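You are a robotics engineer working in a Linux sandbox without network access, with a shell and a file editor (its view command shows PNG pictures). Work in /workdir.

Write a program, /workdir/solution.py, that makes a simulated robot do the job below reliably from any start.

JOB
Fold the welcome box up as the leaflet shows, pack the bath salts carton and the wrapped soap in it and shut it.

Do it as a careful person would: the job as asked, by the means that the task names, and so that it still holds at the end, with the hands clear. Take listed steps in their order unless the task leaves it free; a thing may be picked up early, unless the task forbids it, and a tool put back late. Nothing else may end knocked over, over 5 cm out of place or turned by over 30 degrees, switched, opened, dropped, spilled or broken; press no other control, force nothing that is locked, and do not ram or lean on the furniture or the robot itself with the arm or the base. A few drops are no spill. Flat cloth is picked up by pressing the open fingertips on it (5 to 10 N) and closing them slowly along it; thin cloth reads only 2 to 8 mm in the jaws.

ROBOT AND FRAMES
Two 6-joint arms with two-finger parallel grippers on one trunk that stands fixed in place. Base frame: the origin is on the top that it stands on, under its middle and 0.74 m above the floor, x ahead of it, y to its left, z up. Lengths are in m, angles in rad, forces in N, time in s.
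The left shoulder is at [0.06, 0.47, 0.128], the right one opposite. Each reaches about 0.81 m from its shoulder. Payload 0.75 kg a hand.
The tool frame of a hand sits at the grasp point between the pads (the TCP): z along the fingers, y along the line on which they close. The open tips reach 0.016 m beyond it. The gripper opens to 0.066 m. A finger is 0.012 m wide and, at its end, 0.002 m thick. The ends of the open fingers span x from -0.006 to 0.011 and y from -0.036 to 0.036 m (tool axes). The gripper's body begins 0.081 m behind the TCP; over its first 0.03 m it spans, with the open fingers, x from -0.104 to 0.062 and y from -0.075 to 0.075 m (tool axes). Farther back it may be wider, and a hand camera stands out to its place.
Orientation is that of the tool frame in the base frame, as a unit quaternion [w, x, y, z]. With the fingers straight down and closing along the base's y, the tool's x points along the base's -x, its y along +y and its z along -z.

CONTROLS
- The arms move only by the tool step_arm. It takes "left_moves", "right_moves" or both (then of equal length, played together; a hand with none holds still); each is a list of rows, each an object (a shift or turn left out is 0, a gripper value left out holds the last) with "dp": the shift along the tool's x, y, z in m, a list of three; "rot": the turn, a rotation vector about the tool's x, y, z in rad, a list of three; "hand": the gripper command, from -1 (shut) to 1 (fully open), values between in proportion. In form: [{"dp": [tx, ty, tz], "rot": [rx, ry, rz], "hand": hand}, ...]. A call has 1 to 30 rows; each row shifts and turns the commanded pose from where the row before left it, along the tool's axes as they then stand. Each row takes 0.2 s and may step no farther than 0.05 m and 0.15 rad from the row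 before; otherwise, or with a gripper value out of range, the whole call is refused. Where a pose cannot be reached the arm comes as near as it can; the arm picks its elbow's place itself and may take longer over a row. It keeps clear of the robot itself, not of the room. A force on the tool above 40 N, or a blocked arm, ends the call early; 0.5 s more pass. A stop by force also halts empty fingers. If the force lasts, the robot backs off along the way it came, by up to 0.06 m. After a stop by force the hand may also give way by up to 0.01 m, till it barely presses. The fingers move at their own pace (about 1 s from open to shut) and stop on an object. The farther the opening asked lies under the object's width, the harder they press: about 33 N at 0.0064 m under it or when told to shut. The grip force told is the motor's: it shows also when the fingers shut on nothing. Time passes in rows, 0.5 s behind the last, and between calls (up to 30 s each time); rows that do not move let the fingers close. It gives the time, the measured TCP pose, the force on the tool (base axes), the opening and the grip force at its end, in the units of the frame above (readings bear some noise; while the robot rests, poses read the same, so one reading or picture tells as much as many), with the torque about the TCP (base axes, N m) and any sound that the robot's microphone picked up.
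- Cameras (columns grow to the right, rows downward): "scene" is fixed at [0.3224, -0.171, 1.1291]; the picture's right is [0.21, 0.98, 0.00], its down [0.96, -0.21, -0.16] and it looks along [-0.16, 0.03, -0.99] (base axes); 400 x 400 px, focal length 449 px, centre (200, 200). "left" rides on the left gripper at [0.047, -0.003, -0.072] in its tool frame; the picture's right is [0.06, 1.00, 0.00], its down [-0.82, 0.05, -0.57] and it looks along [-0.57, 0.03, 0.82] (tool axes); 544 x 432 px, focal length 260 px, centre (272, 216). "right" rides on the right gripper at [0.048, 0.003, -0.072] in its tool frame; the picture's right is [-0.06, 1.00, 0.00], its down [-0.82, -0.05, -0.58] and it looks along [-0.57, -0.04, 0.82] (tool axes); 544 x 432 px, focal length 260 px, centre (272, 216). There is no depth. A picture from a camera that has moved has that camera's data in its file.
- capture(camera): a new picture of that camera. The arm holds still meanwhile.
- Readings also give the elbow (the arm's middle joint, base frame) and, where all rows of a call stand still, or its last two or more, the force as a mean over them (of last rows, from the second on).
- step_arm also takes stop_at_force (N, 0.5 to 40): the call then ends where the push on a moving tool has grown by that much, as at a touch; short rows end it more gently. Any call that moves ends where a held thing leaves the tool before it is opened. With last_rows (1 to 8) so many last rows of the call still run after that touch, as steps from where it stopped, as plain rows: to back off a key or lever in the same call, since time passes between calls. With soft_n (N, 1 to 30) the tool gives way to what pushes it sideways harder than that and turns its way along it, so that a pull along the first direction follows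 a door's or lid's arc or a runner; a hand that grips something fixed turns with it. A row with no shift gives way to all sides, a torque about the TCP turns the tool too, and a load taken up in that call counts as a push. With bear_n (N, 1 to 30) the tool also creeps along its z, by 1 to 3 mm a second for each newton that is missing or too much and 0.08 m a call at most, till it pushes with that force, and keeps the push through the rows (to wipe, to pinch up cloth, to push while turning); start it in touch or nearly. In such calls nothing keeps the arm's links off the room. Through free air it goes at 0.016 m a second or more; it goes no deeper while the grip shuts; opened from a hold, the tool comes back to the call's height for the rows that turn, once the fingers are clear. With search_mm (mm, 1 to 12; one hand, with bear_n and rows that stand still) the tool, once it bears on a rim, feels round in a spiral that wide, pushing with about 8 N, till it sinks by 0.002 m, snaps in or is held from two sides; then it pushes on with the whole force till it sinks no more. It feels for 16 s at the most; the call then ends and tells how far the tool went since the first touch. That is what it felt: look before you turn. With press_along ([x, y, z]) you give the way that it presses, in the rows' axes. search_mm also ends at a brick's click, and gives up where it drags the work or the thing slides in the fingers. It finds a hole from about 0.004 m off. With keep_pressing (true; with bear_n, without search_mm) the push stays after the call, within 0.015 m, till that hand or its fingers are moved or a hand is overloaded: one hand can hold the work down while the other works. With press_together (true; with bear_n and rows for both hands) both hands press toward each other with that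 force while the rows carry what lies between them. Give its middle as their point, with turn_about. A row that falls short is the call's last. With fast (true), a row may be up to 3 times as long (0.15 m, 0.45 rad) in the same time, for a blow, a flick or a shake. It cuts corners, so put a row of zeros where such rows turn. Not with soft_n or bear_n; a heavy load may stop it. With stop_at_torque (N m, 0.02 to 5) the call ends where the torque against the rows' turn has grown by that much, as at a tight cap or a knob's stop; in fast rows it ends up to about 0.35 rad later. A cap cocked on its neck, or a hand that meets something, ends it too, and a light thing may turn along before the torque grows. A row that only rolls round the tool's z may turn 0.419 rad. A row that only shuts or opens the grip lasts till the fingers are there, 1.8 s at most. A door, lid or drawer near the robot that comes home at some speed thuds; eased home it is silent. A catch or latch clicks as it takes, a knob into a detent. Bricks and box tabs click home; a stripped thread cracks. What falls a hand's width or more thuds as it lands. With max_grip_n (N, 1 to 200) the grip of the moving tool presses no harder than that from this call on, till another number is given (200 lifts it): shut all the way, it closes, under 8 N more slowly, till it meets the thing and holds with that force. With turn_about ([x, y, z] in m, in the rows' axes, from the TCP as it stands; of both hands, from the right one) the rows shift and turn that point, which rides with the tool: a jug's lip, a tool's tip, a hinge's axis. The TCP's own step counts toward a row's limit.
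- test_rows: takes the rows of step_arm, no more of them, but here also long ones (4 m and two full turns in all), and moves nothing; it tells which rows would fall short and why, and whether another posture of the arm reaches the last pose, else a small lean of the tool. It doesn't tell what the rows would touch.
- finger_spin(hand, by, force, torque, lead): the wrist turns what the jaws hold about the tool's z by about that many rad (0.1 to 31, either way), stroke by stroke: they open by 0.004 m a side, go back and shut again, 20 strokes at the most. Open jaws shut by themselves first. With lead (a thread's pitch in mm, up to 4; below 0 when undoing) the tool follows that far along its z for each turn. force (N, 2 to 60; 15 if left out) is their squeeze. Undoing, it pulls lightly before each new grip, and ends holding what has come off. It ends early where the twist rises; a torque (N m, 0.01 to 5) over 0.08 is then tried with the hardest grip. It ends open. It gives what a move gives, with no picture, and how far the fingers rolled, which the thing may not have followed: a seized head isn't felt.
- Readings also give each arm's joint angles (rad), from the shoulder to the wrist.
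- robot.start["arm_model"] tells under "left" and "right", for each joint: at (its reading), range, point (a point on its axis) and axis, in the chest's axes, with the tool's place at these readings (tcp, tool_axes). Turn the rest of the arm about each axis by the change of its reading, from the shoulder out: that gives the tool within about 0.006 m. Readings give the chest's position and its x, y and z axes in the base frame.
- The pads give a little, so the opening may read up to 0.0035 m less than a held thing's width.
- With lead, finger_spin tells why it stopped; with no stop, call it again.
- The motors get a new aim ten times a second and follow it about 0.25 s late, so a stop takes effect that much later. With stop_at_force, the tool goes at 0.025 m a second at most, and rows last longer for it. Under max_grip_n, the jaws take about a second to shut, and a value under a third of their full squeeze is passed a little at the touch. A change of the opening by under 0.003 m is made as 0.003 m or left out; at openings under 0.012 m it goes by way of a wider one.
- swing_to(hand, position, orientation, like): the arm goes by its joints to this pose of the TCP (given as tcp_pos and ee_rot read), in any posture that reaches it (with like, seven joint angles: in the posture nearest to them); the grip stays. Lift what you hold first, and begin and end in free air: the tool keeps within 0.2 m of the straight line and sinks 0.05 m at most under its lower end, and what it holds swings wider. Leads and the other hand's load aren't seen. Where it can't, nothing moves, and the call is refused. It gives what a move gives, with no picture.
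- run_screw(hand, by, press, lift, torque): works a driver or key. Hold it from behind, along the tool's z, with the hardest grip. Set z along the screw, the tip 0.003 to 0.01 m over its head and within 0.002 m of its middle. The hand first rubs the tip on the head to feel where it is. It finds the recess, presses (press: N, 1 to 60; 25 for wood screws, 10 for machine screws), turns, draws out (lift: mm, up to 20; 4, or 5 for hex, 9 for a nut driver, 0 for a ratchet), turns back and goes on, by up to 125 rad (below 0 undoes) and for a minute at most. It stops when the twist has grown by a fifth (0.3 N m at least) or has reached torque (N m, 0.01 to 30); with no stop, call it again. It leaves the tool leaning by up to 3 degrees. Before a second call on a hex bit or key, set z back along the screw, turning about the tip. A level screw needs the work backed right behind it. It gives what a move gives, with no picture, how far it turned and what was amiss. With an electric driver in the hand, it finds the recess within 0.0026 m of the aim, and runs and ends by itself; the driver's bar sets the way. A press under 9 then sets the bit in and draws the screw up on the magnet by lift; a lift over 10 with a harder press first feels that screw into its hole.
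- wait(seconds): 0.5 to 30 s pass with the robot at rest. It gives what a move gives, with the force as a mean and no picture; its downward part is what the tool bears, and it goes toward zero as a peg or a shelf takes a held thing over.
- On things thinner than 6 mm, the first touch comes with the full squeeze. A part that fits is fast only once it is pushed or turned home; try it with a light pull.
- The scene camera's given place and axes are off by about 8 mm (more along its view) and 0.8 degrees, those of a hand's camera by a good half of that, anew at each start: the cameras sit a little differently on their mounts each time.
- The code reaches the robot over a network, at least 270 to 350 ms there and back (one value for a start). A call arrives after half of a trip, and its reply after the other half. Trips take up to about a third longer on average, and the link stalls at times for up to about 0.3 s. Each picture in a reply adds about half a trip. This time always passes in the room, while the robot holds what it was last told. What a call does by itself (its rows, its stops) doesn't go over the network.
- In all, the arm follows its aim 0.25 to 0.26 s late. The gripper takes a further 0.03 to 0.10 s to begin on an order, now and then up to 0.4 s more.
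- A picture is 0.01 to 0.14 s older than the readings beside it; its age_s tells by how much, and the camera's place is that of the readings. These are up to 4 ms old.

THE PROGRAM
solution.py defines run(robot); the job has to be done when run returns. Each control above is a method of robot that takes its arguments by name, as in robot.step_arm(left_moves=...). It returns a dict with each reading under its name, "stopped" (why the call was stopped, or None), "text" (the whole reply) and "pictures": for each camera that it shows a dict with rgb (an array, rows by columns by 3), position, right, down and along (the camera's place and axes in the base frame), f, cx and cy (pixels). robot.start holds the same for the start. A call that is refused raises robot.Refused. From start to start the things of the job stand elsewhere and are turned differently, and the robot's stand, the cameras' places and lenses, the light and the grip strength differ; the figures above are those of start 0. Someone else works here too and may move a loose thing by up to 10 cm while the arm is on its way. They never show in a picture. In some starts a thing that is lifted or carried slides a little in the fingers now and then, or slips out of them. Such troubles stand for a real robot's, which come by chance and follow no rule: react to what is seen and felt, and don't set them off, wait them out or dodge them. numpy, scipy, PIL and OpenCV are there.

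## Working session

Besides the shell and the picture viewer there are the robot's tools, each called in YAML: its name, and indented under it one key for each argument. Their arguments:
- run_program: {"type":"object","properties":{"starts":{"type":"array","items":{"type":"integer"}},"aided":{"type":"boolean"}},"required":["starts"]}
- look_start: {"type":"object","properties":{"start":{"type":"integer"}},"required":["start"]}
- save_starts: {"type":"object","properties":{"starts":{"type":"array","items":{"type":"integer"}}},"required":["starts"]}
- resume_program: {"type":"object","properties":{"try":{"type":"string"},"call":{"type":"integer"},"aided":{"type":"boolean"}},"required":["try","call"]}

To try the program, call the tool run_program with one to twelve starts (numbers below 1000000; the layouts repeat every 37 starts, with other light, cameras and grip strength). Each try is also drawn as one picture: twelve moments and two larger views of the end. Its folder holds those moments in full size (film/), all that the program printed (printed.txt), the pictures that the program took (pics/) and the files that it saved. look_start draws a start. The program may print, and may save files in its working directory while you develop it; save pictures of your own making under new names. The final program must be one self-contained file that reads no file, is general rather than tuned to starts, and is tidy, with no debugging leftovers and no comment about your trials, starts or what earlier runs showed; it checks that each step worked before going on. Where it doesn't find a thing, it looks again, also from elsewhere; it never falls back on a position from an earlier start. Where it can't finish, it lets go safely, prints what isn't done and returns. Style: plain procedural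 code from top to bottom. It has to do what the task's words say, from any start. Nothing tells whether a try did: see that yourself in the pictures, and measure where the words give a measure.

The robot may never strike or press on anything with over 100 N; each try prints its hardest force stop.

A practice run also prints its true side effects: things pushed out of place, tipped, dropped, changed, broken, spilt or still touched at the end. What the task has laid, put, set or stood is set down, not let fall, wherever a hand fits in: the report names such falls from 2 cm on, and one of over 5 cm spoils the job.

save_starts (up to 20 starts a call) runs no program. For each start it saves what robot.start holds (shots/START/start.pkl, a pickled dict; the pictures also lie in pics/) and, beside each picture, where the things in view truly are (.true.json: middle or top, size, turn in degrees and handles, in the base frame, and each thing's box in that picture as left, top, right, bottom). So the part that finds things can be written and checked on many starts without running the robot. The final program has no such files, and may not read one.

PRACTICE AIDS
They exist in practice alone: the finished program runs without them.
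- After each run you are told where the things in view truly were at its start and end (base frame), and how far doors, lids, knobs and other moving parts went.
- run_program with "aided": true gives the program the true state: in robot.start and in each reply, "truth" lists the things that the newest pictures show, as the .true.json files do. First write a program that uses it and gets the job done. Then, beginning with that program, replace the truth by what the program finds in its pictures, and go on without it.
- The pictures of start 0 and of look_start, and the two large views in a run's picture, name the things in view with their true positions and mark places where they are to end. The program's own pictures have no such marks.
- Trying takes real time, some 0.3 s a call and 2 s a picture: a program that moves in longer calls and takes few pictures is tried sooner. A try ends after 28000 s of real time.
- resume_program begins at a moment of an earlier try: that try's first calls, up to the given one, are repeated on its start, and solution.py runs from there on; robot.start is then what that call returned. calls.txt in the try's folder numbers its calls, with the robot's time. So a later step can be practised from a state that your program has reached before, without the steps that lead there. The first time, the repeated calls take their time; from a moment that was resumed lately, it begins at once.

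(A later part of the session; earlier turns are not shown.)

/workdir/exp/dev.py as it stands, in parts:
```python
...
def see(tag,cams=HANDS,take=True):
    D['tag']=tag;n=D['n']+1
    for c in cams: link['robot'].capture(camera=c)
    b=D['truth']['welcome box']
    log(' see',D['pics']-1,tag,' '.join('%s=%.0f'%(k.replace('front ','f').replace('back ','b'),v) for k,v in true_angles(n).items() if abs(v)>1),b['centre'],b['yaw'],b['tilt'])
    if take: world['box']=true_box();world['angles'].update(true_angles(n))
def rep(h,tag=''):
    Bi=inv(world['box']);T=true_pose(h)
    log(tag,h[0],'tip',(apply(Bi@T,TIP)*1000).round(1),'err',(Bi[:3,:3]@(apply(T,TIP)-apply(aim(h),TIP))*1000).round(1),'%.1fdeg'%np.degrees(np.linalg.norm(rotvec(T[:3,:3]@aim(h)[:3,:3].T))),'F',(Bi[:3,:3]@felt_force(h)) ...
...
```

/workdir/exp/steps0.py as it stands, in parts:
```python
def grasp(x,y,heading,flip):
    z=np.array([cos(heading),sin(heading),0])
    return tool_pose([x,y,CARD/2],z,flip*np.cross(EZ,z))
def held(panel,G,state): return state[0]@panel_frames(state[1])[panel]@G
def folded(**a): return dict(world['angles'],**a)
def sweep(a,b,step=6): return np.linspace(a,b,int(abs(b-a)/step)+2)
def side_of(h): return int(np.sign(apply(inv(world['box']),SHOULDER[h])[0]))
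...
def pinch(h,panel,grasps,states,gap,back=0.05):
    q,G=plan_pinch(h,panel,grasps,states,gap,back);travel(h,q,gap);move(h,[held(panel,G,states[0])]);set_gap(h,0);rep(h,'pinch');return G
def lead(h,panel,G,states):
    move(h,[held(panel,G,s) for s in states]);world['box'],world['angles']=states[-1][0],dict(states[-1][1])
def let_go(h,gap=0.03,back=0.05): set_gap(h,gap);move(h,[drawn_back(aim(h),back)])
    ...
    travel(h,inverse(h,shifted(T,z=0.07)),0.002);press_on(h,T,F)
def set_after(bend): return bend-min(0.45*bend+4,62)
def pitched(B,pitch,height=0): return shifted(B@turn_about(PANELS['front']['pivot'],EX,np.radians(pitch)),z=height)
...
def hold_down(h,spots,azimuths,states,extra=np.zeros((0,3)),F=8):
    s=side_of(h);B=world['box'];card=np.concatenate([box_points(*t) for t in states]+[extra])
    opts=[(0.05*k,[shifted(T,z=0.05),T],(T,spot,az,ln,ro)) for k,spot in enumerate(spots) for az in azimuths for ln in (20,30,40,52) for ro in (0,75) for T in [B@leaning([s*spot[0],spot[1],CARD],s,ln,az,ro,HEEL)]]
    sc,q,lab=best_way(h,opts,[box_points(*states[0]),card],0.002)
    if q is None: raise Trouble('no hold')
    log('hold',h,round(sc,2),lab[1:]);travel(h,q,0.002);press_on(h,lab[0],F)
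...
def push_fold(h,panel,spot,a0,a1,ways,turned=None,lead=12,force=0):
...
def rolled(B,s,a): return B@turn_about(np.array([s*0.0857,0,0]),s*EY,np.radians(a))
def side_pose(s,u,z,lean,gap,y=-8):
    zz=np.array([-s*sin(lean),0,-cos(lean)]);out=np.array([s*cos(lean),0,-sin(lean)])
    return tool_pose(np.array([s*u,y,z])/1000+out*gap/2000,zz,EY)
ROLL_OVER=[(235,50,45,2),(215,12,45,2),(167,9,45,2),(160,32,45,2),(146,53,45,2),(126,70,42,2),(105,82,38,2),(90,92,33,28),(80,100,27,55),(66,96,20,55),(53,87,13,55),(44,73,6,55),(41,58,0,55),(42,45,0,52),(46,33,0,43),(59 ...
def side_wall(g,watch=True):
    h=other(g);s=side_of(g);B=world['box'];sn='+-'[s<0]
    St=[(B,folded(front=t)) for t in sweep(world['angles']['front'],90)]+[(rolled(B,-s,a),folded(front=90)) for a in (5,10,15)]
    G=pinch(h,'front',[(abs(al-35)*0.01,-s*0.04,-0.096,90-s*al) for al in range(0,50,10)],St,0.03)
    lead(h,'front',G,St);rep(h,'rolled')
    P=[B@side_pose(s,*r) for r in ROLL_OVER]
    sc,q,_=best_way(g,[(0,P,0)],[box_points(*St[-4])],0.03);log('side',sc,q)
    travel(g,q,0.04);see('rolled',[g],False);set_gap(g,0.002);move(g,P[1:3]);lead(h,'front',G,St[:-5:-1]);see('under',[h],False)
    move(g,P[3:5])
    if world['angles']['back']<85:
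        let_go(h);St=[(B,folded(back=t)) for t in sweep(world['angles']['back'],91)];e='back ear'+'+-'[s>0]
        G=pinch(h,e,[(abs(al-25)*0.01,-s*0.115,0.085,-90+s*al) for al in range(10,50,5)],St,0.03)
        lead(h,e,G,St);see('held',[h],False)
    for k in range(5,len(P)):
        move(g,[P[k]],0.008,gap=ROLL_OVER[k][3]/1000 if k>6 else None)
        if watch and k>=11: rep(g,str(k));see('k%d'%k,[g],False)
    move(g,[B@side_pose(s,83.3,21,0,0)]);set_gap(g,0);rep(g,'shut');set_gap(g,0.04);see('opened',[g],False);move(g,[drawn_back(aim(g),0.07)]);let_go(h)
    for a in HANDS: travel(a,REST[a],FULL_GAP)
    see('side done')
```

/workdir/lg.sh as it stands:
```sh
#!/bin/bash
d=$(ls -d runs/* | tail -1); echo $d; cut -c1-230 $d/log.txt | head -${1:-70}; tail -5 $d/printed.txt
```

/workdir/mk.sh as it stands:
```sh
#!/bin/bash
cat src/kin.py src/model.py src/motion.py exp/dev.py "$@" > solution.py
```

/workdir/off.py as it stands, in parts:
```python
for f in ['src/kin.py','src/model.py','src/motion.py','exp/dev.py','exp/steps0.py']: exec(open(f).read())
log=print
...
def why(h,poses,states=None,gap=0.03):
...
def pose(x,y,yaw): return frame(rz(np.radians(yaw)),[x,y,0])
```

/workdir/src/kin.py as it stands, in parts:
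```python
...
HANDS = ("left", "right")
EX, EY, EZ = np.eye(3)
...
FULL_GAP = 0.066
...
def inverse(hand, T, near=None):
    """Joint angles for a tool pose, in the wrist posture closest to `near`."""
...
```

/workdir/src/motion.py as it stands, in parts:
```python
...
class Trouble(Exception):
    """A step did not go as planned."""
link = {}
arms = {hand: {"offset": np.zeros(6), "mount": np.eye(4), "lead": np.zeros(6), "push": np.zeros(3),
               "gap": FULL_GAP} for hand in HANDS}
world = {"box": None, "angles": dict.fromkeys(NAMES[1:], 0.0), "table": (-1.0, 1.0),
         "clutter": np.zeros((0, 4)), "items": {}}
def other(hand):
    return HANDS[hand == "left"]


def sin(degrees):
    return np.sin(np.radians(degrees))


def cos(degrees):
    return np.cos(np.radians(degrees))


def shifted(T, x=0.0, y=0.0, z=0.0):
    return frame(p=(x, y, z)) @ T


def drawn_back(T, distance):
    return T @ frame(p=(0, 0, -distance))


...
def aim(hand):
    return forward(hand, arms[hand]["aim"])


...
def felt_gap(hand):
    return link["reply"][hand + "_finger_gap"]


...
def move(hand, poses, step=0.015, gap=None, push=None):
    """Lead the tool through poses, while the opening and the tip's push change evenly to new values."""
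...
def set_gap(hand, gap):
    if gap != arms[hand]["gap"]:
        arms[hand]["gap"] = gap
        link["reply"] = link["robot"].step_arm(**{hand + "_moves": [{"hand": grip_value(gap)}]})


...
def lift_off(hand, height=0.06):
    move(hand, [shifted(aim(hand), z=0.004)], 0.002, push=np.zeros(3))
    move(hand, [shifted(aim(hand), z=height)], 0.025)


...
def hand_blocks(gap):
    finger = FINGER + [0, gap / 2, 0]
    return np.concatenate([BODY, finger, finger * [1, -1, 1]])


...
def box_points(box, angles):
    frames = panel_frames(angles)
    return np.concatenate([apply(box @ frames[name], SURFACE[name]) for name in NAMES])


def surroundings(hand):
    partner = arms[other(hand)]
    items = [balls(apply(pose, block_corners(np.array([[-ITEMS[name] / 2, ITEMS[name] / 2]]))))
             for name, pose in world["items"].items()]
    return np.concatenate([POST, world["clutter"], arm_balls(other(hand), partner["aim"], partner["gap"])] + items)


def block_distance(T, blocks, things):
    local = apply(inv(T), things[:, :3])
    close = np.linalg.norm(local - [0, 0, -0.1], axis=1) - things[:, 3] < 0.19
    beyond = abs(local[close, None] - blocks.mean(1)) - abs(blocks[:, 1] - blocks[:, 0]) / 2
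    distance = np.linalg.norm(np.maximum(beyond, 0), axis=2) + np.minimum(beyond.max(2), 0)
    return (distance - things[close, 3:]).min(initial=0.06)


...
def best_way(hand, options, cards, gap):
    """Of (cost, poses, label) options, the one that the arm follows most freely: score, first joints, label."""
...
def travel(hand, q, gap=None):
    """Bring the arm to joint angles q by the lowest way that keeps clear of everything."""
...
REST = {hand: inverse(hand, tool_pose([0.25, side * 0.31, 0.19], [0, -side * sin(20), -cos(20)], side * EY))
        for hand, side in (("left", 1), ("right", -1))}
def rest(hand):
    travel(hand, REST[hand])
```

resume_program:
  try: "032_start12"
  call: 68
  aided: true

```text
start 12: the program ran to its end; ended at 341 s after 149 calls; force stops 0; side effects: none; picture: runs/038_start12/film.png
truly, at the start (base frame, m): welcome box middle [0.215, 0.034, 0.001], turned 98.0 degrees; bath salts carton middle [0.115, -0.314, 0.009], turned -32.0 degrees; welcome box inside top [0.212, 0.034, 0.002], turned 98.0 degrees; wrapped soap middle [0.015, -0.176, 0.009], turned -127.0 degrees; welcome box left inner wall middle [0.24, -0.14, 0.001], turned to 0.0 degrees (shut 90.0, open 0.0); welcome box left wall top middle [0.236, -0.11, 0.001], turned to 0.0 degrees (shut 90.0, open 0.0); welcome box left outer wall middle [0.231, -0.079, 0.001], turned to -0.0 degrees (shut 90.0, open 0.0); welcome box right inner wall middle [0.191, 0.208, 0.001], turned to 0.0 degrees (shut 90.0, open 0.0); welcome box left front ear middle [0.313, -0.061, 0.001], turned to -0.0 degrees (shut 90.0, open 0.0); welcome box right front ear middle [0.283, 0.153, 0.001], turned to -0.0 degrees (shut 90.0, open 0.0); welcome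 box left back ear middle [0.148, -0.084, 0.001], turned to 0.0 degrees (shut 90.0, open 0.0); welcome box right wall top middle [0.195, 0.178, 0.001], turned to 0.0 degrees (shut 90.0, open 0.0)
truly, at the end (base frame, m): welcome box middle [0.235, 0.044, 0.001], turned 104.0 degrees; bath salts carton middle [0.115, -0.314, 0.009], turned -32.0 degrees; welcome box inside top [0.231, 0.043, 0.002], turned 104.0 degrees; wrapped soap middle [0.015, -0.176, 0.009], turned -127.0 degrees; welcome box right inner wall middle [0.191, 0.214, 0.003], turned to 1.0 degrees (shut 90.0, open 0.0); welcome box right front ear middle [0.256, 0.16, 0.028], turned to 16.1 degrees (shut 90.0, open 0.0); welcome box right wall top middle [0.198, 0.185, 0.002], turned to 1.0 degrees (shut 90.0, open 0.0); welcome box right outer wall middle [0.206, 0.155, 0.001], turned to 0.5 degrees (shut 90.0, open 0.0); welcome box left inner wall middle [0.278, -0.124, 0.023], turned to 0.9 degrees (shut 90.0, open 0.0); welcome box right lid wing middle [0.107, 0.113, 0.103], turned to 0.6 degrees (shut 90.0, open 0.0); welcome box right back ear middle [0.167, 0.116, 0.036], turned to 81.6 degrees (shut 90.0, open 0.0); welcome box left lid wing middle [0.156, -0.078, 0.103], turned to 0.6 degrees (shut 90.0, open 0.0); welcome box left wall top middle [0.27, -0.095, 0.015], turned to 0.7 degrees (shut 90.0, open 0.0); welcome box front wall middle [0.289, 0.058, 0.029], turned to 89.8 degrees (shut 90.0, open 0.0); welcome box left outer wall middle [0.263, -0.066, 0.008], turned to 13.6 degrees (shut 90.0, open 0.0); welcome box left back ear middle [0.209, -0.049, 0.036], turned to 90.2 degrees (shut 90.0, open 0.0)
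truly, parts that move: welcome box left inner wall turns from 90 (shut) to 0 (open) degrees: 0 at the start, -0.1 to 9.3 on the way, 0.9 at the end; welcome box left wall top turns from 90 (shut) to 0 (open) degrees: 0 at the start, -0.7 to 9.9 on the way, 0.7 at the end; welcome box left outer wall turns from 90 (shut) to 0 (open) degrees: -0 at the start, -0.9 to 43.7 on the way, 13.6 at the end; welcome box right inner wall turns from 90 (shut) to 0 (open) degrees: 0 at the start, 0 to 2.4 on the way, 1 at the end; welcome box left front ear turns from 90 (shut) to 0 (open) degrees: -0 at the start, -24.5 to 147.2 on the way, 85.5 at the end; welcome box right front ear turns from 90 (shut) to 0 (open) degrees: -0 at the start, -24.5 to 19 on the way, 16.1 at the end; welcome box left back ear turns from 90 (shut) to 0 (open) degrees: 0 at the start, 0 to 155.8 on the way, 90.2 at the end; welcome box right wall top turns from 90 (shut) to 0 (open) degrees: 0 at the start, 0 to 5.9 on the way, 1 at the end
```

```bash
cd /workdir; ./lg.sh
```

```text
runs/038_start12
5  see 2 start front=58 back=62 lid=5 [0.265, 0.001, 0.001] 91.0 0
5 hold right 0.99 ((0.165, -0.02), 0, 20, 0)
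15 push left front 0.95 ((45, -50), (30, -10))
19   a 146 -0.1
20   a 148 0.8
21   a 150 2.2
22   a 152 2.8
23   a 154 5.9
24   a 156 6.0
25   a 158 7.2
26   a 160 8.0
27   a 162 6.8
28   a 164 8.6
31  see 4 max front=151 back=62 fear+=-24 fear-=-24 [0.265, 0.002, 0.001] 91.0 0
34  see 5 set front=90 back=62 fear+=-9 fear-=-9 [0.264, 0.002, 0.001] 91.0 0
34 push left front ear+ 0.99 ((30, -30), (33, 0))
40  see 7 max front=102 back=62 fear+=17 outer+=-2 rim+=1 inner+=1 fear-=-9 [0.242, -0.004, 0.002] 99.0 1
43  see 8 set front=90 fear+=16 rim+=1 inner+=1 fear-=-9 [0.24, -0.004, 0.001] 100.0 0
43 push left back ear+ 0.65 ((45, -15), (45, -20))
49  see 10 max back=62 lid=4 fear+=16 bear+=141 fear-=-9 [0.246, -0.014, 0.001] 101.0 0
52  see 11 set front=90 fear+=16 bear+=82 fear-=-9 [0.246, -0.014, 0.001] 101.0 0
55 hold left 1.0 ((0.125, 0.0), -25, 40, 0)
66 push right front ear- 0.98 ((30, -30), (33, 0))
71  see 13 max front=76 back=61 fear+=16 bear+=82 fear-=147 [0.242, -0.012, 0.001] 100.0 0
74  see 14 set front=76 fear+=16 bear+=82 fear-=86 [0.242, -0.012, 0.001] 100.0 0
74 push right back ear- 0.87 ((45, 0), (45, -40))
80  see 16 max back=65 lid=5 fear+=16 bear+=82 fear-=86 bear-=155 [0.246, -0.01, 0.001] 102.0 0
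83  see 17 set front=76 fear+=16 bear+=82 fear-=86 bear-=90 [0.246, -0.01, 0.001] 102.0 0
89  see 19 ears front=76 back=62 lid=5 fear+=16 bear+=82 fear-=86 bear-=90 [0.246, -0.009, 0.001] 102.0 0
89 plan left front 0.83 (0.04, -0.096, 110, -1) [-0.862  0.325  1.621 -0.431  1.029  0.651]
95 pinch l tip [ 40.3 -65.5  38.1] err [ 0.3 -0.1 -1.6] 0.2deg F [0. 0. 5.] gap 1.4 29.4
96 rolled l tip [ 37.  -55.4  43.5] err [-3.   0.6  2.7] 0.3deg F [-5. -2.  0.] gap 1.4 29.8
96 side 0.9861909712623665 [ 0.292  0.086  2.307  1.015  0.979 -0.614]
101  see 20 rolled front=90 back=62 fear+=16 bear+=82 outer+=2 rim+=6 inner+=2 fear-=86 bear-=90 [0.247, -0.005, 0.023] 103.0 10
105  see 21 under front=90 back=62 fear+=16 bear+=82 rim+=1 inner+=1 fear-=86 bear-=90 outer-=22 rim-=10 inner-=9 [0.25, -0.008, 0.003] 102.0 1
108 plan left back ear+ 0.86 (0.115, 0.085, -125, -1) [-1.181  0.216  1.709 -0.136  1.159 -1.462]
114 pinch l tip [88.5 42.4 40.7] err [ 0.7  0.3 -0.5] 0.4deg F [-1. -1.  0.] gap 0.0 21.5
116  see 22 held front=90 back=61 lid=5 fear+=16 bear+=82 fear-=86 bear-=90 outer-=17 rim-=1 inner-=1 [0.234, 0.045, 0.001] 105.0 0
123 11 r tip [-71.   -7.1  69.8] err [ 0.3  0.9 -0.3] 0.1deg F [-3.  2. -1.] gap 54.5 0.1
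124  see 23 k11 front=90 back=61 lid=5 fear+=16 bear+=82 fear-=86 bear-=90 outer-=17 rim-=1 inner-=1 [0.234, 0.045, 0.001] 105.0 0
125 12 r tip [-68.8  -7.6  58. ] err [-0.3  0.4  0. ] 0.2deg F [-2.  3. -1.] gap 54.5 0.1
126  see 24 k12 front=90 back=61 lid=5 fear+=16 bear+=82 fear-=86 bear-=90 outer-=17 rim-=1 inner-=1 [0.234, 0.045, 0.001] 105.0 0
127 13 r tip [-68.4  -7.5  44. ] err [-0.4  0.5 -1. ] 0.2deg F [-0.  0.  1.] gap 51.5 0.1
128  see 25 k13 front=90 back=61 lid=5 fear+=16 bear+=82 fear-=86 bear-=90 outer-=17 rim-=1 inner-=1 [0.234, 0.045, 0.001] 105.0 0
129 14 r tip [-67.5  -8.1  33.2] err [ 0.  -0.1  0.2] 0.2deg F [ 1. -1.  1.] gap 43.0 0.1
130  see 26 k14 front=90 back=61 lid=5 fear+=16 bear+=82 fear-=86 bear-=90 outer-=17 rim-=1 inner-=1 [0.234, 0.045, 0.001] 105.0 0
131 15 r tip [-74.2  -8.3  23.3] err [-0.7 -0.3 -0.7] 0.4deg F [ 1. -1.  1.] gap 29.4 0.0
132  see 27 k15 front=90 back=61 lid=5 fear+=16 bear+=82 fear-=86 bear-=90 outer-=17 rim-=1 inner-=1 [0.234, 0.045, 0.001] 105.0 0
133 16 r tip [-82.2  -8.2  20.8] err [-0.2 -0.2 -0.2] 0.5deg F [ 4. -3. -1.] gap 12.0 0.0
134  see 28 k16 front=90 back=61 lid=5 fear+=16 bear+=82 fear-=86 bear-=90 outer-=17 rim-=1 inner-=1 [0.234, 0.045, 0.001] 105.0 0
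136 shut r tip [-84.3  -8.5  21.3] err [-1.  -0.5  0.3] 0.5deg F [ 2. -1. -2.] gap 0.0 23.4
138  see 29 opened front=90 back=61 lid=5 fear+=16 bear+=82 fear-=86 bear-=90 outer-=14 [0.235, 0.044, 0.001] 104.0 0
149  see 31 side done front=90 fear+=16 bear+=82 bear-=90 outer-=14 [0.235, 0.044, 0.001] 104.0 0
```

```bash
cd /workdir
python3 - <<'E'
s=open('exp/steps0.py').read()
s=s.replace("def set_after(bend): return bend-min(0.45*bend+4,62)","def set_after(bend): return 0.59*bend")
s=s.replace("set_gap(h,0);rep(h,'pinch');return G","set_gap(h,0);rep(h,'pinch')\n    if felt_gap(h)<0.0004: raise Trouble('empty')\n    return G")
s=s[:s.index("def side_wall")]+'''def dwell(t=3): link['reply']=link['robot'].wait(seconds=t)
def front_ear(h):
    s=side_of(h);e='front ear'+'+-'[s<0];B=world['box'];w=world['angles']['front'];a0=world['angles'][e]
    St=[(B,folded(**{e:a,'front':np.interp(a,[a0,30],[w,82])})) for a in sweep(a0,147,10)]
    Bk=[(B,folded(**{e:a,'front':np.interp(a,[88,147],[91,82])})) for a in sweep(137,88,10)]
    G=pinch(h,e,[(abs(al)*0.01,s*0.12,-0.083,90+s*al) for al in range(-10,30,10)],St+Bk,0.035)
    lead(h,e,G,St);dwell(2);see('max',[h],False);lead(h,e,G,Bk);let_go(h);see('set',[h])
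def side_wall(g,watch=True):
    h=other(g);s=side_of(g);B=world['box'];sn='+-'[s<0]
    if world['angles']['back']<85: wall,panel,grasps='back','back ear'+'+-'[s>0],[(abs(al-30)*0.01,-s*0.115,0.085,-90+s*al) for al in range(10,50,5)]
    else: wall,panel,grasps='front','front',[(abs(al-35)*0.01,-s*0.04,-0.096,90-s*al) for al in range(0,50,10)]
    St=[(B,folded(**{wall:t})) for t in sweep(world['angles'][wall],90.5)]+[(rolled(B,-s,a),folded(**{wall:90.5})) for a in (5,10,15)]
    G=pinch(h,panel,grasps,St,0.03)
    lead(h,panel,G,St);rep(h,'rolled')
    P=[B@side_pose(s,*r) for r in ROLL_OVER]
    sc,q,_=best_way(g,[(0,P[:6],0)],[box_points(*St[-4])],0.03);log('side',sc,q)
    travel(g,q,0.04);see('rolled',[g],False);set_gap(g,0.002);move(g,P[1:3]);lead(h,panel,G,St[:-5:-1]);see('under',[h],False)
    log('room',[round(1000*block_distance(T,hand_blocks(0.03),surroundings(g))) for T in P[8:]])
    for k in range(3,len(P)):
        move(g,[P[k]],0.008,gap=ROLL_OVER[k][3]/1000 if k>6 else None)
        if watch and k>=12: rep(g,str(k));see('k%d'%k,[g],False)
    move(g,[B@side_pose(s,83.3,21,0,0)]);set_gap(g,0);rep(g,'shut');set_gap(g,0.04);see('opened',[g],False);move(g,[drawn_back(aim(g),0.07)]);let_go(h)
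    see('side done')
'''
open('exp/steps0.py','w').write(s)
E
cat > t2.py <<'E'
exec(open('off.py').read())
ITEMS={}
world['table']=(-0.4,0.37)
h='left';g='right';s=-1;B=world['box']=pose(0.265,0,90)
world['angles'].update({'front':90,'back':90,'back ear+':90,'back ear-':90,'front ear+':90,'front ear-':90})
for al in (10,20,30,40,50):
    G=grasp(0.115,0.085,-90-al,-1);T=held('back ear+',G,(B,folded()));arms[h]['aim']=inverse(h,T);arms[h]['gap']=0
    for y in (-8,5):
        P=[B@side_pose(s,*r,y=y) for r in ROLL_OVER]
        print(al,y,[round(1000*block_distance(T,hand_blocks(0.03),surroundings(g))) for T in P[8:]],why(g,P[8:]))
E
python3 t2.py
```

```text
10 -8 [60, 60, 46, 19, 0, -4, -4, 2, 10] j1 0.77 el1.07 s0.54 | j3 -0.09 el1.07 s0.54  oth-4@6 cam4@3
10 5 [60, 60, 45, 17, -3, -4, -4, 2, 10] j1 0.79 el1.10 s0.53 | j3 -0.09 el1.10 s0.53  oth-4@6 cam-8@3
20 -8 [60, 60, 47, 19, -3, -4, -4, 2, 10] j1 0.77 el1.07 s0.54 | j3 -0.09 el1.07 s0.54  oth-4@6 cam4@3
20 5 [60, 60, 47, 19, -3, -4, -4, 2, 10] j1 0.79 el1.10 s0.53 | j3 -0.09 el1.10 s0.53  oth-4@6 cam-8@3
30 -8 [60, 60, 51, 24, 1, -4, -4, 2, 10] j1 0.77 el1.07 s0.54 | j3 -0.09 el1.07 s0.54  oth-4@6 cam4@3
30 5 [60, 60, 51, 24, 1, -2, -2, 2, 10] j1 0.79 el1.10 s0.53 | j3 -0.09 el1.10 s0.53  oth-2@6 cam-8@3
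40 -8 [60, 60, 60, 34, 13, 5, 5, 3, 10] j1 0.77 el1.07 s0.54 | j3 -0.09 el1.07 s0.54  oth3@7 cam4@3
40 5 [60, 60, 60, 39, 23, 18, 9, 4, 11] j1 0.79 el1.10 s0.53 | j3 -0.09 el1.10 s0.53  oth3@7 cam-8@3
50 -8 [60, 60, 60, 46, 35, 27, 18, 11, 14] j1 0.77 el1.07 s0.54 | j3 -0.09 el1.07 s0.54  oth11@7 cam4@3
50 5 [60, 60, 60, 49, 38, 34, 24, 19, 21] j1 0.79 el1.10 s0.53 | j3 -0.09 el1.10 s0.53  cam-8@3
```

```bash
cd /workdir && python3 - <<'E'
s=open('exp/steps0.py').read()
s=s.replace("(66,96,20,55),(53,87,13,55),(44,73,6,55),(41,58,0,55),(42,45,0,52),(46,33,0,43),(59,24,0,29),(76,21,0,12)]","(66,96,22,55),(53,87,18,55),(44,73,15,58),(41,58,13,58),(42,45,12,53),(46,33,11,44),(59,24,8,30),(76,21,3,12)]").replace("gap,y=-8)","gap,y=-13)")
open('exp/steps0.py','w').write(s)
E
cat > exp/f7.py <<'E'
def main():
    h='left';s=1;g=other(h);world['angles'].update(front=90,back=62)
    move(g,[shifted(aim(g),z=-0.001)],push=-6*EZ);rep(g)
    front_ear(h)
    push_fold(h,'back ear+',(s*0.123,0.076),0,148,[((45,a),(45,b)) for a in (15,0,-15) for b in (-20,-40,-55)],lead=25)
    lift_off(g);rest(g)
    h,g,s=g,h,-s
    hold_down(g,[(0.125,0.0)],(0,-25),[(world['box'],folded())])
    front_ear(h)
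    push_fold(h,'back ear-',(s*0.123,0.076),0,148,[((45,a),(45,b)) for a in (15,0,-15) for b in (-20,-40,-55)],lead=25)
    rest(h);lift_off(g);set_gap(g,0.05);see('ears')
    side_wall(h)
    if world['angles']['outer-']>85: rest(g);side_wall(g,False)
    for a in HANDS: travel(a,REST[a],FULL_GAP)
    see('tray')
E
./mk.sh exp/steps0.py exp/f7.py
```

```text
(no output)
```

resume_program:
  try: "038_start12"
  call: 102
  aided: true

```text
start 12: the program ran to its end; ended at 325 s after 101 calls; force stops 0; side effects: hk gift right back ear is still touched; hk gift left inner is still touched; picture: runs/039_start12/film.png
truly, at the start (base frame, m): welcome box middle [0.215, 0.034, 0.001], turned 98.0 degrees; bath salts carton middle [0.115, -0.314, 0.009], turned -32.0 degrees; welcome box inside top [0.212, 0.034, 0.002], turned 98.0 degrees; wrapped soap middle [0.015, -0.176, 0.009], turned -127.0 degrees; welcome box left inner wall middle [0.24, -0.14, 0.001], turned to 0.0 degrees (shut 90.0, open 0.0); welcome box left wall top middle [0.236, -0.11, 0.001], turned to 0.0 degrees (shut 90.0, open 0.0); welcome box left outer wall middle [0.231, -0.079, 0.001], turned to -0.0 degrees (shut 90.0, open 0.0); welcome box right inner wall middle [0.191, 0.208, 0.001], turned to 0.0 degrees (shut 90.0, open 0.0); welcome box left front ear middle [0.313, -0.061, 0.001], turned to -0.0 degrees (shut 90.0, open 0.0); welcome box right front ear middle [0.283, 0.153, 0.001], turned to -0.0 degrees (shut 90.0, open 0.0); welcome box left back ear middle [0.148, -0.084, 0.001], turned to 0.0 degrees (shut 90.0, open 0.0); welcome box right wall top middle [0.195, 0.178, 0.001], turned to 0.0 degrees (shut 90.0, open 0.0)
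truly, at the end (base frame, m): welcome box middle [0.293, 0.037, 0.007], turned 116.0 degrees; bath salts carton middle [0.115, -0.314, 0.009], turned -32.0 degrees; wrapped soap middle [0.015, -0.176, 0.009], turned -127.0 degrees; welcome box right back ear middle [0.231, 0.091, 0.028], turned to 111.4 degrees (shut 90.0, open 0.0); welcome box left inner wall middle [0.342, -0.071, 0.093], turned to 9.7 degrees (shut 90.0, open 0.0); welcome box left wall top middle [0.341, -0.066, 0.063], turned to 10.1 degrees (shut 90.0, open 0.0); welcome box right outer wall middle [0.244, 0.141, 0.003], turned to 2.5 degrees (shut 90.0, open 0.0); welcome box back wall middle [0.242, 0.014, 0.033], turned to 91.8 degrees (shut 90.0, open 0.0); welcome box left outer wall middle [0.336, -0.053, 0.036], turned to 58.9 degrees (shut 90.0, open 0.0); welcome box right lid wing middle [0.208, 0.111, 0.113], turned to 11.7 degrees (shut 90.0, open 0.0); welcome box left lid wing middle [0.288, -0.069, 0.123], turned to -3.1 degrees (shut 90.0, open 0.0); welcome box right wall top middle [0.231, 0.168, 0.003], turned to 0.8 degrees (shut 90.0, open 0.0); welcome box front wall middle [0.344, 0.063, 0.037], turned to 85.9 degrees (shut 90.0, open 0.0); welcome box lid middle [0.246, 0.02, 0.116], turned to 5.8 degrees (shut 90.0, open 0.0); welcome box right inner wall middle [0.218, 0.196, 0.004], turned to 0.9 degrees (shut 90.0, open 0.0); welcome box tuck flap middle [0.252, 0.027, 0.196], turned to 0.0 degrees (shut 90.0, open 0.0)
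truly, parts that move: welcome box left inner wall turns from 90 (shut) to 0 (open) degrees: 0 at the start, -0.1 to 10.2 on the way, 9.7 at the end; welcome box left wall top turns from 90 (shut) to 0 (open) degrees: 0 at the start, -0.8 to 10.3 on the way, 10.1 at the end; welcome box left outer wall turns from 90 (shut) to 0 (open) degrees: -0 at the start, -0.2 to 63.8 on the way, 58.9 at the end; welcome box right inner wall turns from 90 (shut) to 0 (open) degrees: 0 at the start, 0 to 1.2 on the way, 0.9 at the end; welcome box left front ear turns from 90 (shut) to 0 (open) degrees: -0 at the start, -24.5 to 144.5 on the way, 85.4 at the end; welcome box right front ear turns from 90 (shut) to 0 (open) degrees: -0 at the start, -24.5 to 145.2 on the way, 83.1 at the end; welcome box left back ear turns from 90 (shut) to 0 (open) degrees: 0 at the start, 0 to 149.3 on the way, 88.8 at the end; welcome box right wall top turns from 90 (shut) to 0 (open) degrees: 0 at the start, 0 to 1.6 on the way, 0.8 at the end
```

```bash
cd /workdir; ./lg.sh
```

```text
runs/039_start12
5  see 2 start front=90 back=62 fear+=-9 fear-=-9 [0.264, 0.002, 0.001] 91.0 0
6  r tip [-159.4  -21.1    3.8] err [ 0.2 -0.2  1. ] 0.2deg F [-2.  0. 15.] gap 1.6 0.0
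6 plan left front ear+ 0.98 (0.12, -0.083, 90, -1) [-0.925  0.334  1.571 -0.     1.237  0.788]
12 pinch l tip [119.6 -60.7  26.5] err [ 0.   1.2 -1.3] 0.2deg F [0. 0. 5.] gap 0.9 30.2
16  see 3 max front=80 back=62 fear+=145 [0.265, 0.002, 0.002] 91.0 0
20  see 4 set front=90 fear+=83 fear-=-9 [0.266, 0.002, 0.001] 91.0 0
20 push left back ear+ 0.88 ((45, 0), (45, -20))
29  see 6 max back=59 lid=7 fear+=83 bear+=143 wing+=29 fear-=-9 [0.267, 0.0, 0.001] 91.0 0
32  see 7 set front=90 fear+=83 bear+=83 wing+=12 [0.267, 0.0, 0.001] 91.0 0
35 hold left 0.99 ((0.125, 0.0), 0, 40, 0)
45 plan right front ear- 0.98 (-0.12, -0.083, 90, 1) [ 0.917  0.359  1.532  0.001  1.252 -0.832]
49 pinch r tip [-118.9  -61.6   27.6] err [ 0.7  0.4 -0.2] 0.7deg F [-1.  1.  9.] gap 0.9 30.4
53  see 8 max front=79 back=60 fear+=83 bear+=83 fear-=144 [0.268, -0.002, 0.001] 91.0 0
57  see 9 set front=90 fear+=83 bear+=83 fear-=83 [0.268, -0.002, 0.001] 91.0 0
57 push right back ear- 0.88 ((45, 0), (45, -20))
66  see 11 max front=90 back=65 lid=6 fear+=83 bear+=83 fear-=83 bear-=149 wing-=11 [0.272, 0.0, 0.002] 91.0 1
69  see 12 set fear+=83 bear+=83 wing+=12 fear-=83 bear-=87 [0.272, 0.0, 0.001] 91.0 0
76  see 14 ears front=90 back=64 lid=6 fear+=83 bear+=83 wing+=12 fear-=83 bear-=87 [0.271, 0.002, 0.001] 92.0 0
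76 plan left back ear+ 0.9 (0.115, 0.085, -125, -1) [-1.047  0.265  1.644 -0.175  1.249 -1.127]
81 pinch l tip [87.  40.5 39.8] err [ 0.  -0.  -0.9] 0.2deg F [-1. -1.  5.] gap 0.9 30.0
82 rolled l tip [86.6 23.3 30.1] err [-0.4 -0.9  0.5] 0.3deg F [-3. -3. -0.] gap 0.9 30.4
82 side 0.9835362761294145 [ 0.338 -0.006  2.432  1.147  0.833 -0.563]
85  see 15 rolled front=90 back=90 lid=6 fear+=83 bear+=82 wing+=12 outer+=12 rim+=1 [0.271, 0.001, 0.025] 91.0 15
89  see 16 under back=90 fear+=83 bear+=82 wing+=12 rim+=1 inner+=1 fear-=83 bear-=87 outer-=23 rim-=8 inner-=8 [0.272, -0.001, 0.004] 91.0 1
89 room [60, 60, 60, 51, 37, 30, 27, 26, 24]
96   FORCE right [6.4, -16.3, 5.5]
97   FORCE right [8.9, -18.8, 8.2]
98   ! ['stopped in row 2 (right hand): the arm was blocked; the commanded pose is now the measured one']
98 'right']);main()
                                          ~~~~^^
  File "solution.py", line 666, in main
    side_wall(h)
    ~~~~~~~~~^^^
  File "solution.py", line 651, in side_wall
    move(g,[P[k]],0.008,gap=ROLL_OVER[k][3]/1000 if k>6 else None)
    ~~~~^^^^^^^^^^^^^^^^^^^^^^^^^^^^^^^^^^^^^^^^^^^^^^^^^^^^^^^^^^
  File "solution.py", line 341, in move
    raise Trouble(reason)
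<run_path>.Trouble: stopped in row 2 (right hand): the arm was blocked; the commanded pose is now the measured one

101  see 19 abort front=86 back=92 lid=6 fear+=83 bear+=112 wing+=12 outer+=2 bear-=89 wing-=-3 outer-=59 rim-=10 inner-=10 [0.293, 0.037, 0.007] 116.0 3
```

```bash
cd /workdir
python3 - <<'E'
s=open('exp/steps0.py').read()
s=s.replace("def lead(h,panel,G,states):\n    move(h,[held(panel,G,s) for s in states])","def lead(h,panel,G,states,push=None):\n    move(h,[held(panel,G,s) for s in states],push=push)")
a=s.index("    if world['angles']['back']<85: wall");b=s.index("    P=[B@side_pose")
s=s[:a]+'''    panel='lid';grasps=[(abs(al-58)*0.01,-s*0.066,0.126,-90+s*al) for al in range(50,70,4)]
    St=[(B,folded(back=t)) for t in sweep(world['angles']['back'],92)]+[(rolled(B,-s,a),folded(back=92,lid=-5)) for a in (0,5,10,15)]
    G=pinch(h,panel,grasps,St,0.04,0.07)
    lead(h,panel,G,St[:1],-3*EZ);lead(h,panel,G,St);rep(h,'rolled')
'''+s[b:]
s=s.replace("move(g,[drawn_back(aim(g),0.07)]);let_go(h)","move(g,[drawn_back(aim(g),0.07)]);move(h,[aim(h)],push=0*EZ);let_go(h,0.04,0.07)")
open('exp/steps0.py','w').write(s)
E
cat > exp/f7.py <<'E'
def main():
    h='right';g=other(h)
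    side_wall(h)
    if world['angles']['outer-']>85: rest(g);side_wall(g,False)
    for a in HANDS: travel(a,REST[a],FULL_GAP)
    see('tray')
E
./mk.sh exp/steps0.py exp/f7.py
```

```text
(no output)
```

resume_program:
  try: "039_start12"
  call: 176
  aided: true

```text
start 12: the program ran to its end; ended at 374 s after 63 calls; force stops 0; side effects: none; picture: runs/040_start12/film.png
truly, at the start (base frame, m): welcome box middle [0.215, 0.034, 0.001], turned 98.0 degrees; bath salts carton middle [0.115, -0.314, 0.009], turned -32.0 degrees; welcome box inside top [0.212, 0.034, 0.002], turned 98.0 degrees; wrapped soap middle [0.015, -0.176, 0.009], turned -127.0 degrees; welcome box left inner wall middle [0.24, -0.14, 0.001], turned to 0.0 degrees (shut 90.0, open 0.0); welcome box left wall top middle [0.236, -0.11, 0.001], turned to 0.0 degrees (shut 90.0, open 0.0); welcome box left outer wall middle [0.231, -0.079, 0.001], turned to -0.0 degrees (shut 90.0, open 0.0); welcome box right inner wall middle [0.191, 0.208, 0.001], turned to 0.0 degrees (shut 90.0, open 0.0); welcome box left front ear middle [0.313, -0.061, 0.001], turned to -0.0 degrees (shut 90.0, open 0.0); welcome box right front ear middle [0.283, 0.153, 0.001], turned to -0.0 degrees (shut 90.0, open 0.0); welcome box left back ear middle [0.148, -0.084, 0.001], turned to 0.0 degrees (shut 90.0, open 0.0); welcome box right wall top middle [0.195, 0.178, 0.001], turned to 0.0 degrees (shut 90.0, open 0.0)
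truly, at the end (base frame, m): welcome box middle [0.285, 0.003, 0.001], turned 92.0 degrees; bath salts carton middle [0.115, -0.314, 0.009], turned -32.0 degrees; welcome box inside top [0.281, 0.003, 0.002], turned 92.0 degrees; wrapped soap middle [0.015, -0.176, 0.009], turned -127.0 degrees; welcome box right lid wing middle [0.204, 0.099, 0.113], turned to 9.8 degrees (shut 90.0, open 0.0); welcome box left lid wing middle [0.208, -0.098, 0.112], turned to -0.4 degrees (shut 90.0, open 0.0); welcome box right inner wall middle [0.278, 0.179, 0.002], turned to -0.0 degrees (shut 90.0, open 0.0); welcome box left wall top middle [0.29, -0.118, 0.048], turned to 38.4 degrees (shut 90.0, open 0.0); welcome box right wall top middle [0.279, 0.149, 0.002], turned to 0.4 degrees (shut 90.0, open 0.0); welcome box left inner wall middle [0.289, -0.094, 0.064], turned to 61.2 degrees (shut 90.0, open 0.0); welcome box right back ear middle [0.242, 0.088, 0.033], turned to 83.2 degrees (shut 90.0, open 0.0); welcome box left outer wall middle [0.289, -0.1, 0.023], turned to 51.1 degrees (shut 90.0, open 0.0); welcome box right outer wall middle [0.281, 0.118, 0.001], turned to 0.4 degrees (shut 90.0, open 0.0); welcome box left back ear middle [0.249, -0.083, 0.033], turned to 86.4 degrees (shut 90.0, open 0.0); welcome box right front ear middle [0.315, 0.091, 0.03], turned to 83.0 degrees (shut 90.0, open 0.0); welcome box left front ear middle [0.322, -0.081, 0.03], turned to 84.0 degrees (shut 90.0, open 0.0)
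truly, parts that move: welcome box left inner wall turns from 90 (shut) to 0 (open) degrees: 0 at the start, 0 to 111.9 on the way, 61.2 at the end; welcome box left wall top turns from 90 (shut) to 0 (open) degrees: 0 at the start, -0.8 to 70.8 on the way, 38.4 at the end; welcome box left outer wall turns from 90 (shut) to 0 (open) degrees: -0 at the start, -0.2 to 90.7 on the way, 51.1 at the end; welcome box right inner wall turns from 90 (shut) to 0 (open) degrees: 0 at the start, 0 to 0 on the way, -0 at the end; welcome box left front ear turns from 90 (shut) to 0 (open) degrees: -0 at the start, -10.8 to 144.5 on the way, 84 at the end; welcome box right front ear turns from 90 (shut) to 0 (open) degrees: -0 at the start, -9.2 to 145.2 on the way, 83 at the end; welcome box left back ear turns from 90 (shut) to 0 (open) degrees: 0 at the start, 0 to 149.3 on the way, 86.4 at the end; welcome box right wall top turns from 90 (shut) to 0 (open) degrees: 0 at the start, 0 to 0.4 on the way, 0.4 at the end
```

```bash
cd /workdir; ./lg.sh
```

```text
runs/040_start12
5  see 2 start front=90 back=64 lid=6 fear+=83 bear+=83 wing+=12 fear-=83 bear-=87 [0.271, 0.002, 0.001] 92.0 0
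5 plan left lid 0.61 (0.066, 0.126, -148, 1) [-1.211 -0.267  2.683  0.303 -0.336  0.175]
15 pinch l tip [65.3 85.  64.1] err [-0.7 -0.5 -0.1] 0.4deg F [2. 0. 0.] gap 0.9 30.0
17 rolled l tip [65.1 57.1 70.2] err [-0.9  2.3 -0.6] 0.7deg F [-2.  1.  7.] gap 0.9 29.7
17 side 0.9835011846617958 [ 0.338 -0.006  2.432  1.147  0.833 -0.563]
20  see 3 rolled front=89 back=87 fear+=83 bear+=83 wing+=7 outer+=14 [0.276, 0.006, 0.022] 92.0 14
24  see 4 under back=85 lid=2 fear+=83 bear+=83 wing+=7 fear-=83 bear-=87 outer-=22 rim-=9 inner-=8 [0.279, 0.004, 0.001] 93.0 0
24 room [60, 60, 60, 60, 60, 60, 60, 60, 60]
34 12 r tip [-70.6 -13.9  52.1] err [-1.4 -0.9  0.6] 0.3deg F [-4.  3. -0.] gap 58.0 0.0
35  see 5 k12 front=86 back=81 lid=5 bear+=83 wing+=7 fear-=90 bear-=95 outer-=90 rim-=69 inner-=25 [0.286, 0.005, 0.002] 93.0 0
36 13 r tip [-67.7 -14.1  41.4] err [ 0.2 -1.1  1.9] 0.6deg F [-3.  2.  3.] gap 52.4 0.1
37  see 6 k13 front=86 back=81 lid=5 bear+=83 wing+=7 fear-=90 bear-=96 outer-=90 rim-=70 inner-=42 [0.285, 0.005, 0.001] 93.0 0
38 14 r tip [-66.6 -13.3  29.4] err [ 1.  -0.3  0.6] 0.3deg F [-3.  2.  1.] gap 43.7 0.3
39  see 7 k14 front=86 back=81 lid=5 bear+=83 wing+=7 fear-=89 bear-=89 outer-=88 rim-=71 inner-=59 [0.285, 0.005, 0.001] 93.0 0
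40 15 r tip [-71.8 -11.8  22.8] err [2.1 1.2 0.9] 0.4deg F [-3.  3.  0.] gap 29.9 0.4
41  see 8 k15 front=86 back=81 lid=5 bear+=83 wing+=7 fear-=89 bear-=89 outer-=89 rim-=69 inner-=79 [0.284, 0.004, 0.002] 92.0 0
42 16 r tip [-80.3 -10.6  21. ] err [1.7 2.4 0.3] 0.3deg F [-2.  1. -1.] gap 12.2 1.0
43  see 9 k16 front=86 back=82 lid=6 bear+=83 wing+=6 fear-=89 bear-=89 outer-=89 rim-=67 inner-=104 [0.284, 0.003, 0.003] 92.0 1
45 shut r tip [-82.2 -12.1  21.1] err [1.1 0.9 0.1] 0.1deg F [-2.  0.  1.] gap 5.3 29.4
47  see 10 opened front=86 back=82 lid=4 bear+=83 wing+=7 fear-=89 bear-=89 outer-=89 rim-=60 inner-=96 [0.283, 0.004, 0.002] 92.0 0
53  see 12 side done front=86 back=75 lid=5 bear+=83 wing+=10 fear-=84 bear-=86 outer-=51 rim-=38 inner-=61 [0.285, 0.003, 0.001] 92.0 0
63  see 14 tray fear+=83 bear+=83 wing+=10 fear-=84 bear-=86 outer-=51 rim-=38 inner-=61 [0.285, 0.003, 0.001] 92.0 0
```

```bash
cd /workdir && python3 - <<'E'
s=open('exp/steps0.py').read()
s=s[:s.index("def side_wall")]+'''def side_wall(g,watch=True):
    h=other(g);s=side_of(g);B=world['box'];sn='+-'[s<0]
    panel='lid';grasps=[(abs(al-58)*0.01,-s*0.066,0.126,-90+s*al) for al in range(50,70,4)]
    Up=[(shifted(B,z=-0.0025),folded(back=t,lid=np.interp(t,[70,90],[world['angles']['lid'],-3]))) for t in sweep(world['angles']['back'],91)];St=[(rolled(B,-s,a),folded()) for a in (0,5,10,15)]
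    G=pinch(h,panel,grasps,St+Up,0.04,0.07)
    lead(h,panel,G,St);rep(h,'rolled')
    P=[B@side_pose(s,*r) for r in ROLL_OVER]
    sc,q,_=best_way(g,[(0,P[:6],0)],[box_points(*St[0])],0.03);log('side',sc,q)
    travel(g,q,0.002);move(g,P[1:3]);lead(h,panel,G,St[::-1]+Up);rep(h,'up');see('under',[h],False)
    for k in range(3,len(P)):
        move(g,[P[k]],0.008,gap=ROLL_OVER[k][3]/1000 if k>6 else None)
        if watch and k>=12 and k%2==0: rep(g,str(k));see('k%d'%k,[g],False)
    move(g,[B@side_pose(s,83.3,21,0,0)]);set_gap(g,0);rep(g,'shut');see('shut',[g],False)
    move(g,[B@side_pose(s,83.3,17,0,0)]);rep(g,'down');see('down',[g],False)
    set_gap(g,0.04);see('opened',[g],False);move(g,[drawn_back(aim(g),0.07)]);let_go(h,0.04,0.07)
    see('side done')
'''
open('exp/steps0.py','w').write(s)
E
./mk.sh exp/steps0.py exp/f7.py
```

```text
(no output)
```

resume_program:
  try: "039_start12"
  call: 176
  aided: true

```text
start 12: the program ran to its end; ended at 372 s after 60 calls; force stops 0; side effects: none; picture: runs/041_start12/film.png
truly, at the start (base frame, m): welcome box middle [0.215, 0.034, 0.001], turned 98.0 degrees; bath salts carton middle [0.115, -0.314, 0.009], turned -32.0 degrees; welcome box inside top [0.212, 0.034, 0.002], turned 98.0 degrees; wrapped soap middle [0.015, -0.176, 0.009], turned -127.0 degrees; welcome box left inner wall middle [0.24, -0.14, 0.001], turned to 0.0 degrees (shut 90.0, open 0.0); welcome box left wall top middle [0.236, -0.11, 0.001], turned to 0.0 degrees (shut 90.0, open 0.0); welcome box left outer wall middle [0.231, -0.079, 0.001], turned to -0.0 degrees (shut 90.0, open 0.0); welcome box right inner wall middle [0.191, 0.208, 0.001], turned to 0.0 degrees (shut 90.0, open 0.0);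 welcome box left front ear middle [0.313, -0.061, 0.001], turned to -0.0 degrees (shut 90.0, open 0.0); welcome box right front ear middle [0.283, 0.153, 0.001], turned to -0.0 degrees (shut 90.0, open 0.0); welcome box left back ear middle [0.148, -0.084, 0.001], turned to 0.0 degrees (shut 90.0, open 0.0); welcome box right wall top middle [0.195, 0.178, 0.001], turned to 0.0 degrees (shut 90.0, open 0.0)
truly, at the end (base frame, m): welcome box middle [0.284, 0.002, 0.001], turned 92.0 degrees; bath salts carton middle [0.115, -0.314, 0.009], turned -32.0 degrees; welcome box inside top [0.28, 0.002, 0.002], turned 92.0 degrees; wrapped soap middle [0.015, -0.176, 0.009], turned -127.0 degrees; welcome box left lid wing middle [0.207, -0.1, 0.112], turned to -0.4 degrees (shut 90.0, open 0.0); welcome box right lid wing middle [0.202, 0.097, 0.112], turned to 9.8 degrees (shut 90.0, open 0.0); welcome box right inner wall middle [0.276, 0.177, 0.002], turned to 0.3 degrees (shut 90.0, open 0.0); welcome box left wall top middle [0.289, -0.119, 0.048], turned to 46.0 degrees (shut 90.0, open 0.0); welcome box right wall top middle [0.278, 0.147, 0.002], turned to 0.5 degrees (shut 90.0, open 0.0); welcome box left inner wall middle [0.288, -0.092, 0.06], turned to 62.6 degrees (shut 90.0, open 0.0); welcome box left outer wall middle [0.288, -0.102, 0.023], turned to 51.5 degrees (shut 90.0, open 0.0); welcome box right back ear middle [0.241, 0.086, 0.033], turned to 83.1 degrees (shut 90.0, open 0.0); welcome box right outer wall middle [0.279, 0.116, 0.001], turned to 0.5 degrees (shut 90.0, open 0.0); welcome box left back ear middle [0.248, -0.085, 0.033], turned to 86.3 degrees (shut 90.0, open 0.0); welcome box right front ear middle [0.314, 0.09, 0.03],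 turned to 83.0 degrees (shut 90.0, open 0.0); welcome box left front ear middle [0.321, -0.083, 0.03], turned to 84.0 degrees (shut 90.0, open 0.0)
truly, parts that move: welcome box left inner wall turns from 90 (shut) to 0 (open) degrees: 0 at the start, 0 to 109.1 on the way, 62.6 at the end; welcome box left wall top turns from 90 (shut) to 0 (open) degrees: 0 at the start, -0.2 to 80.5 on the way, 46 at the end; welcome box left outer wall turns from 90 (shut) to 0 (open) degrees: -0 at the start, -0 to 90.5 on the way, 51.5 at the end; welcome box right inner wall turns from 90 (shut) to 0 (open) degrees: 0 at the start, 0 to 0.3 on the way, 0.3 at the end; welcome box left front ear turns from 90 (shut) to 0 (open) degrees: -0 at the start, -0 to 91.4 on the way, 84 at the end; welcome box right front ear turns from 90 (shut) to 0 (open) degrees: -0 at the start, -0 to 83.1 on the way, 83 at the end; welcome box left back ear turns from 90 (shut) to 0 (open) degrees: 0 at the start, 0 to 93.7 on the way, 86.3 at the end; welcome box right wall top turns from 90 (shut) to 0 (open) degrees: 0 at the start, 0 to 0.5 on the way, 0.5 at the end
```

```bash
cd /workdir; ./lg.sh
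```

```text
runs/041_start12
5  see 2 start front=90 back=64 lid=6 fear+=83 bear+=83 wing+=12 fear-=83 bear-=87 [0.271, 0.002, 0.001] 92.0 0
5 plan left lid 0.61 (0.066, 0.126, -148, 1) [-1.211 -0.267  2.683  0.303 -0.336  0.175]
15 pinch l tip [65.5 85.2 63.5] err [-0.5 -0.3 -0.7] 0.3deg F [1. 0. 1.] gap 0.9 30.0
16 rolled l tip [65.  86.2 64.3] err [-1.   0.7  0.1] 0.4deg F [-1.  0.  2.] gap 0.9 30.6
16 side 0.9835011846617958 [ 0.338 -0.006  2.432  1.147  0.833 -0.563]
20 up l tip [65.4 56.5 71.9] err [-0.6  1.   1.1] 0.2deg F [3. 2. 3.] gap 0.9 30.1
21  see 3 under back=83 lid=5 fear+=83 bear+=83 wing+=7 fear-=83 bear-=87 outer-=21 rim-=10 inner-=9 [0.281, 0.003, 0.001] 93.0 0
31 12 r tip [-70.1 -14.2  55.1] err [-0.8 -1.2  1.1] 0.2deg F [-4.  2.  1.] gap 58.0 0.1
32  see 4 k12 front=86 back=82 lid=6 bear+=83 wing+=7 fear-=91 bear-=94 outer-=90 rim-=73 inner-=19 [0.285, 0.003, 0.001] 93.0 0
34 14 r tip [-66.9 -13.7  32.7] err [ 0.7 -0.7  1.4] 0.5deg F [-1.  1.  1.] gap 44.4 0.1
35  see 5 k14 front=86 back=82 lid=5 bear+=83 wing+=7 fear-=89 bear-=90 outer-=88 rim-=80 inner-=47 [0.284, 0.002, 0.001] 93.0 0
37 16 r tip [-80.9 -12.2  23.7] err [1.1 0.8 0.5] 0.4deg F [-3.  2.  0.] gap 12.2 0.7
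38  see 6 k16 front=86 back=83 lid=5 bear+=83 wing+=7 fear-=89 bear-=90 outer-=89 rim-=80 inner-=91 [0.284, 0.003, 0.001] 93.0 0
40 shut r tip [-83.1 -12.5  24.6] err [0.2 0.5 1.1] 0.6deg F [-3.  2.  6.] gap 5.3 30.0
41  see 7 shut front=86 back=83 lid=4 bear+=83 wing+=7 fear-=90 bear-=90 outer-=90 rim-=71 inner-=109 [0.284, 0.003, 0.001] 93.0 0
42   FORCE right [-0.2, -2.4, 15.0]
42 down r tip [-83.  -12.6  24.5] err [0.3 0.4 5. ] 0.7deg F [-2.  0. 15.] gap 5.3 30.2
43  see 8 down front=86 back=83 lid=4 bear+=83 wing+=7 fear-=90 bear-=90 outer-=90 rim-=71 inner-=109 [0.284, 0.003, 0.001] 93.0 0
45  see 9 opened front=86 back=83 lid=4 bear+=83 wing+=7 fear-=89 bear-=89 outer-=88 rim-=66 inner-=89 [0.284, 0.003, 0.001] 93.0 0
50  see 11 side done front=86 back=75 lid=5 bear+=83 wing+=10 fear-=84 bear-=86 outer-=52 rim-=46 inner-=63 [0.284, 0.002, 0.001] 92.0 0
60  see 13 tray fear+=83 bear+=83 wing+=10 fear-=84 bear-=86 outer-=52 rim-=46 inner-=63 [0.284, 0.002, 0.001] 92.0 0
```

```bash
cd /workdir && python3 - <<'E'
s=open('exp/steps0.py').read()
s=s.replace("zz=np.array([-s*sin(lean),0,-cos(lean)])","zz=np.array([-s*sin(lean),0.2,-cos(lean)])")
s=s.replace("Up=[(shifted(B,z=-0.0025),folded(back=t,lid=np.interp(t,[70,90],[world['angles']['lid'],-3])))","Up=[(shifted(B,z=-0.004),folded(back=t))").replace("sweep(world['angles']['back'],91)];St","sweep(world['angles']['back'],92)];St")
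s=s.replace("""    move(g,[B@side_pose(s,83.3,21,0,0)]);set_gap(g,0);rep(g,'shut');see('shut',[g],False)
    move(g,[B@side_pose(s,83.3,17,0,0)]);rep(g,'down');see('down',[g],False)
""","""    move(g,[B@side_pose(s,83.3,19,0,0)])
    for gp in (0.007,0.004,0): set_gap(g,gp);rep(g,'shut');see('shut',[g],False)
""")
open('exp/steps0.py','w').write(s)
E
./mk.sh exp/steps0.py exp/f7.py
```

```text
(no output)
```

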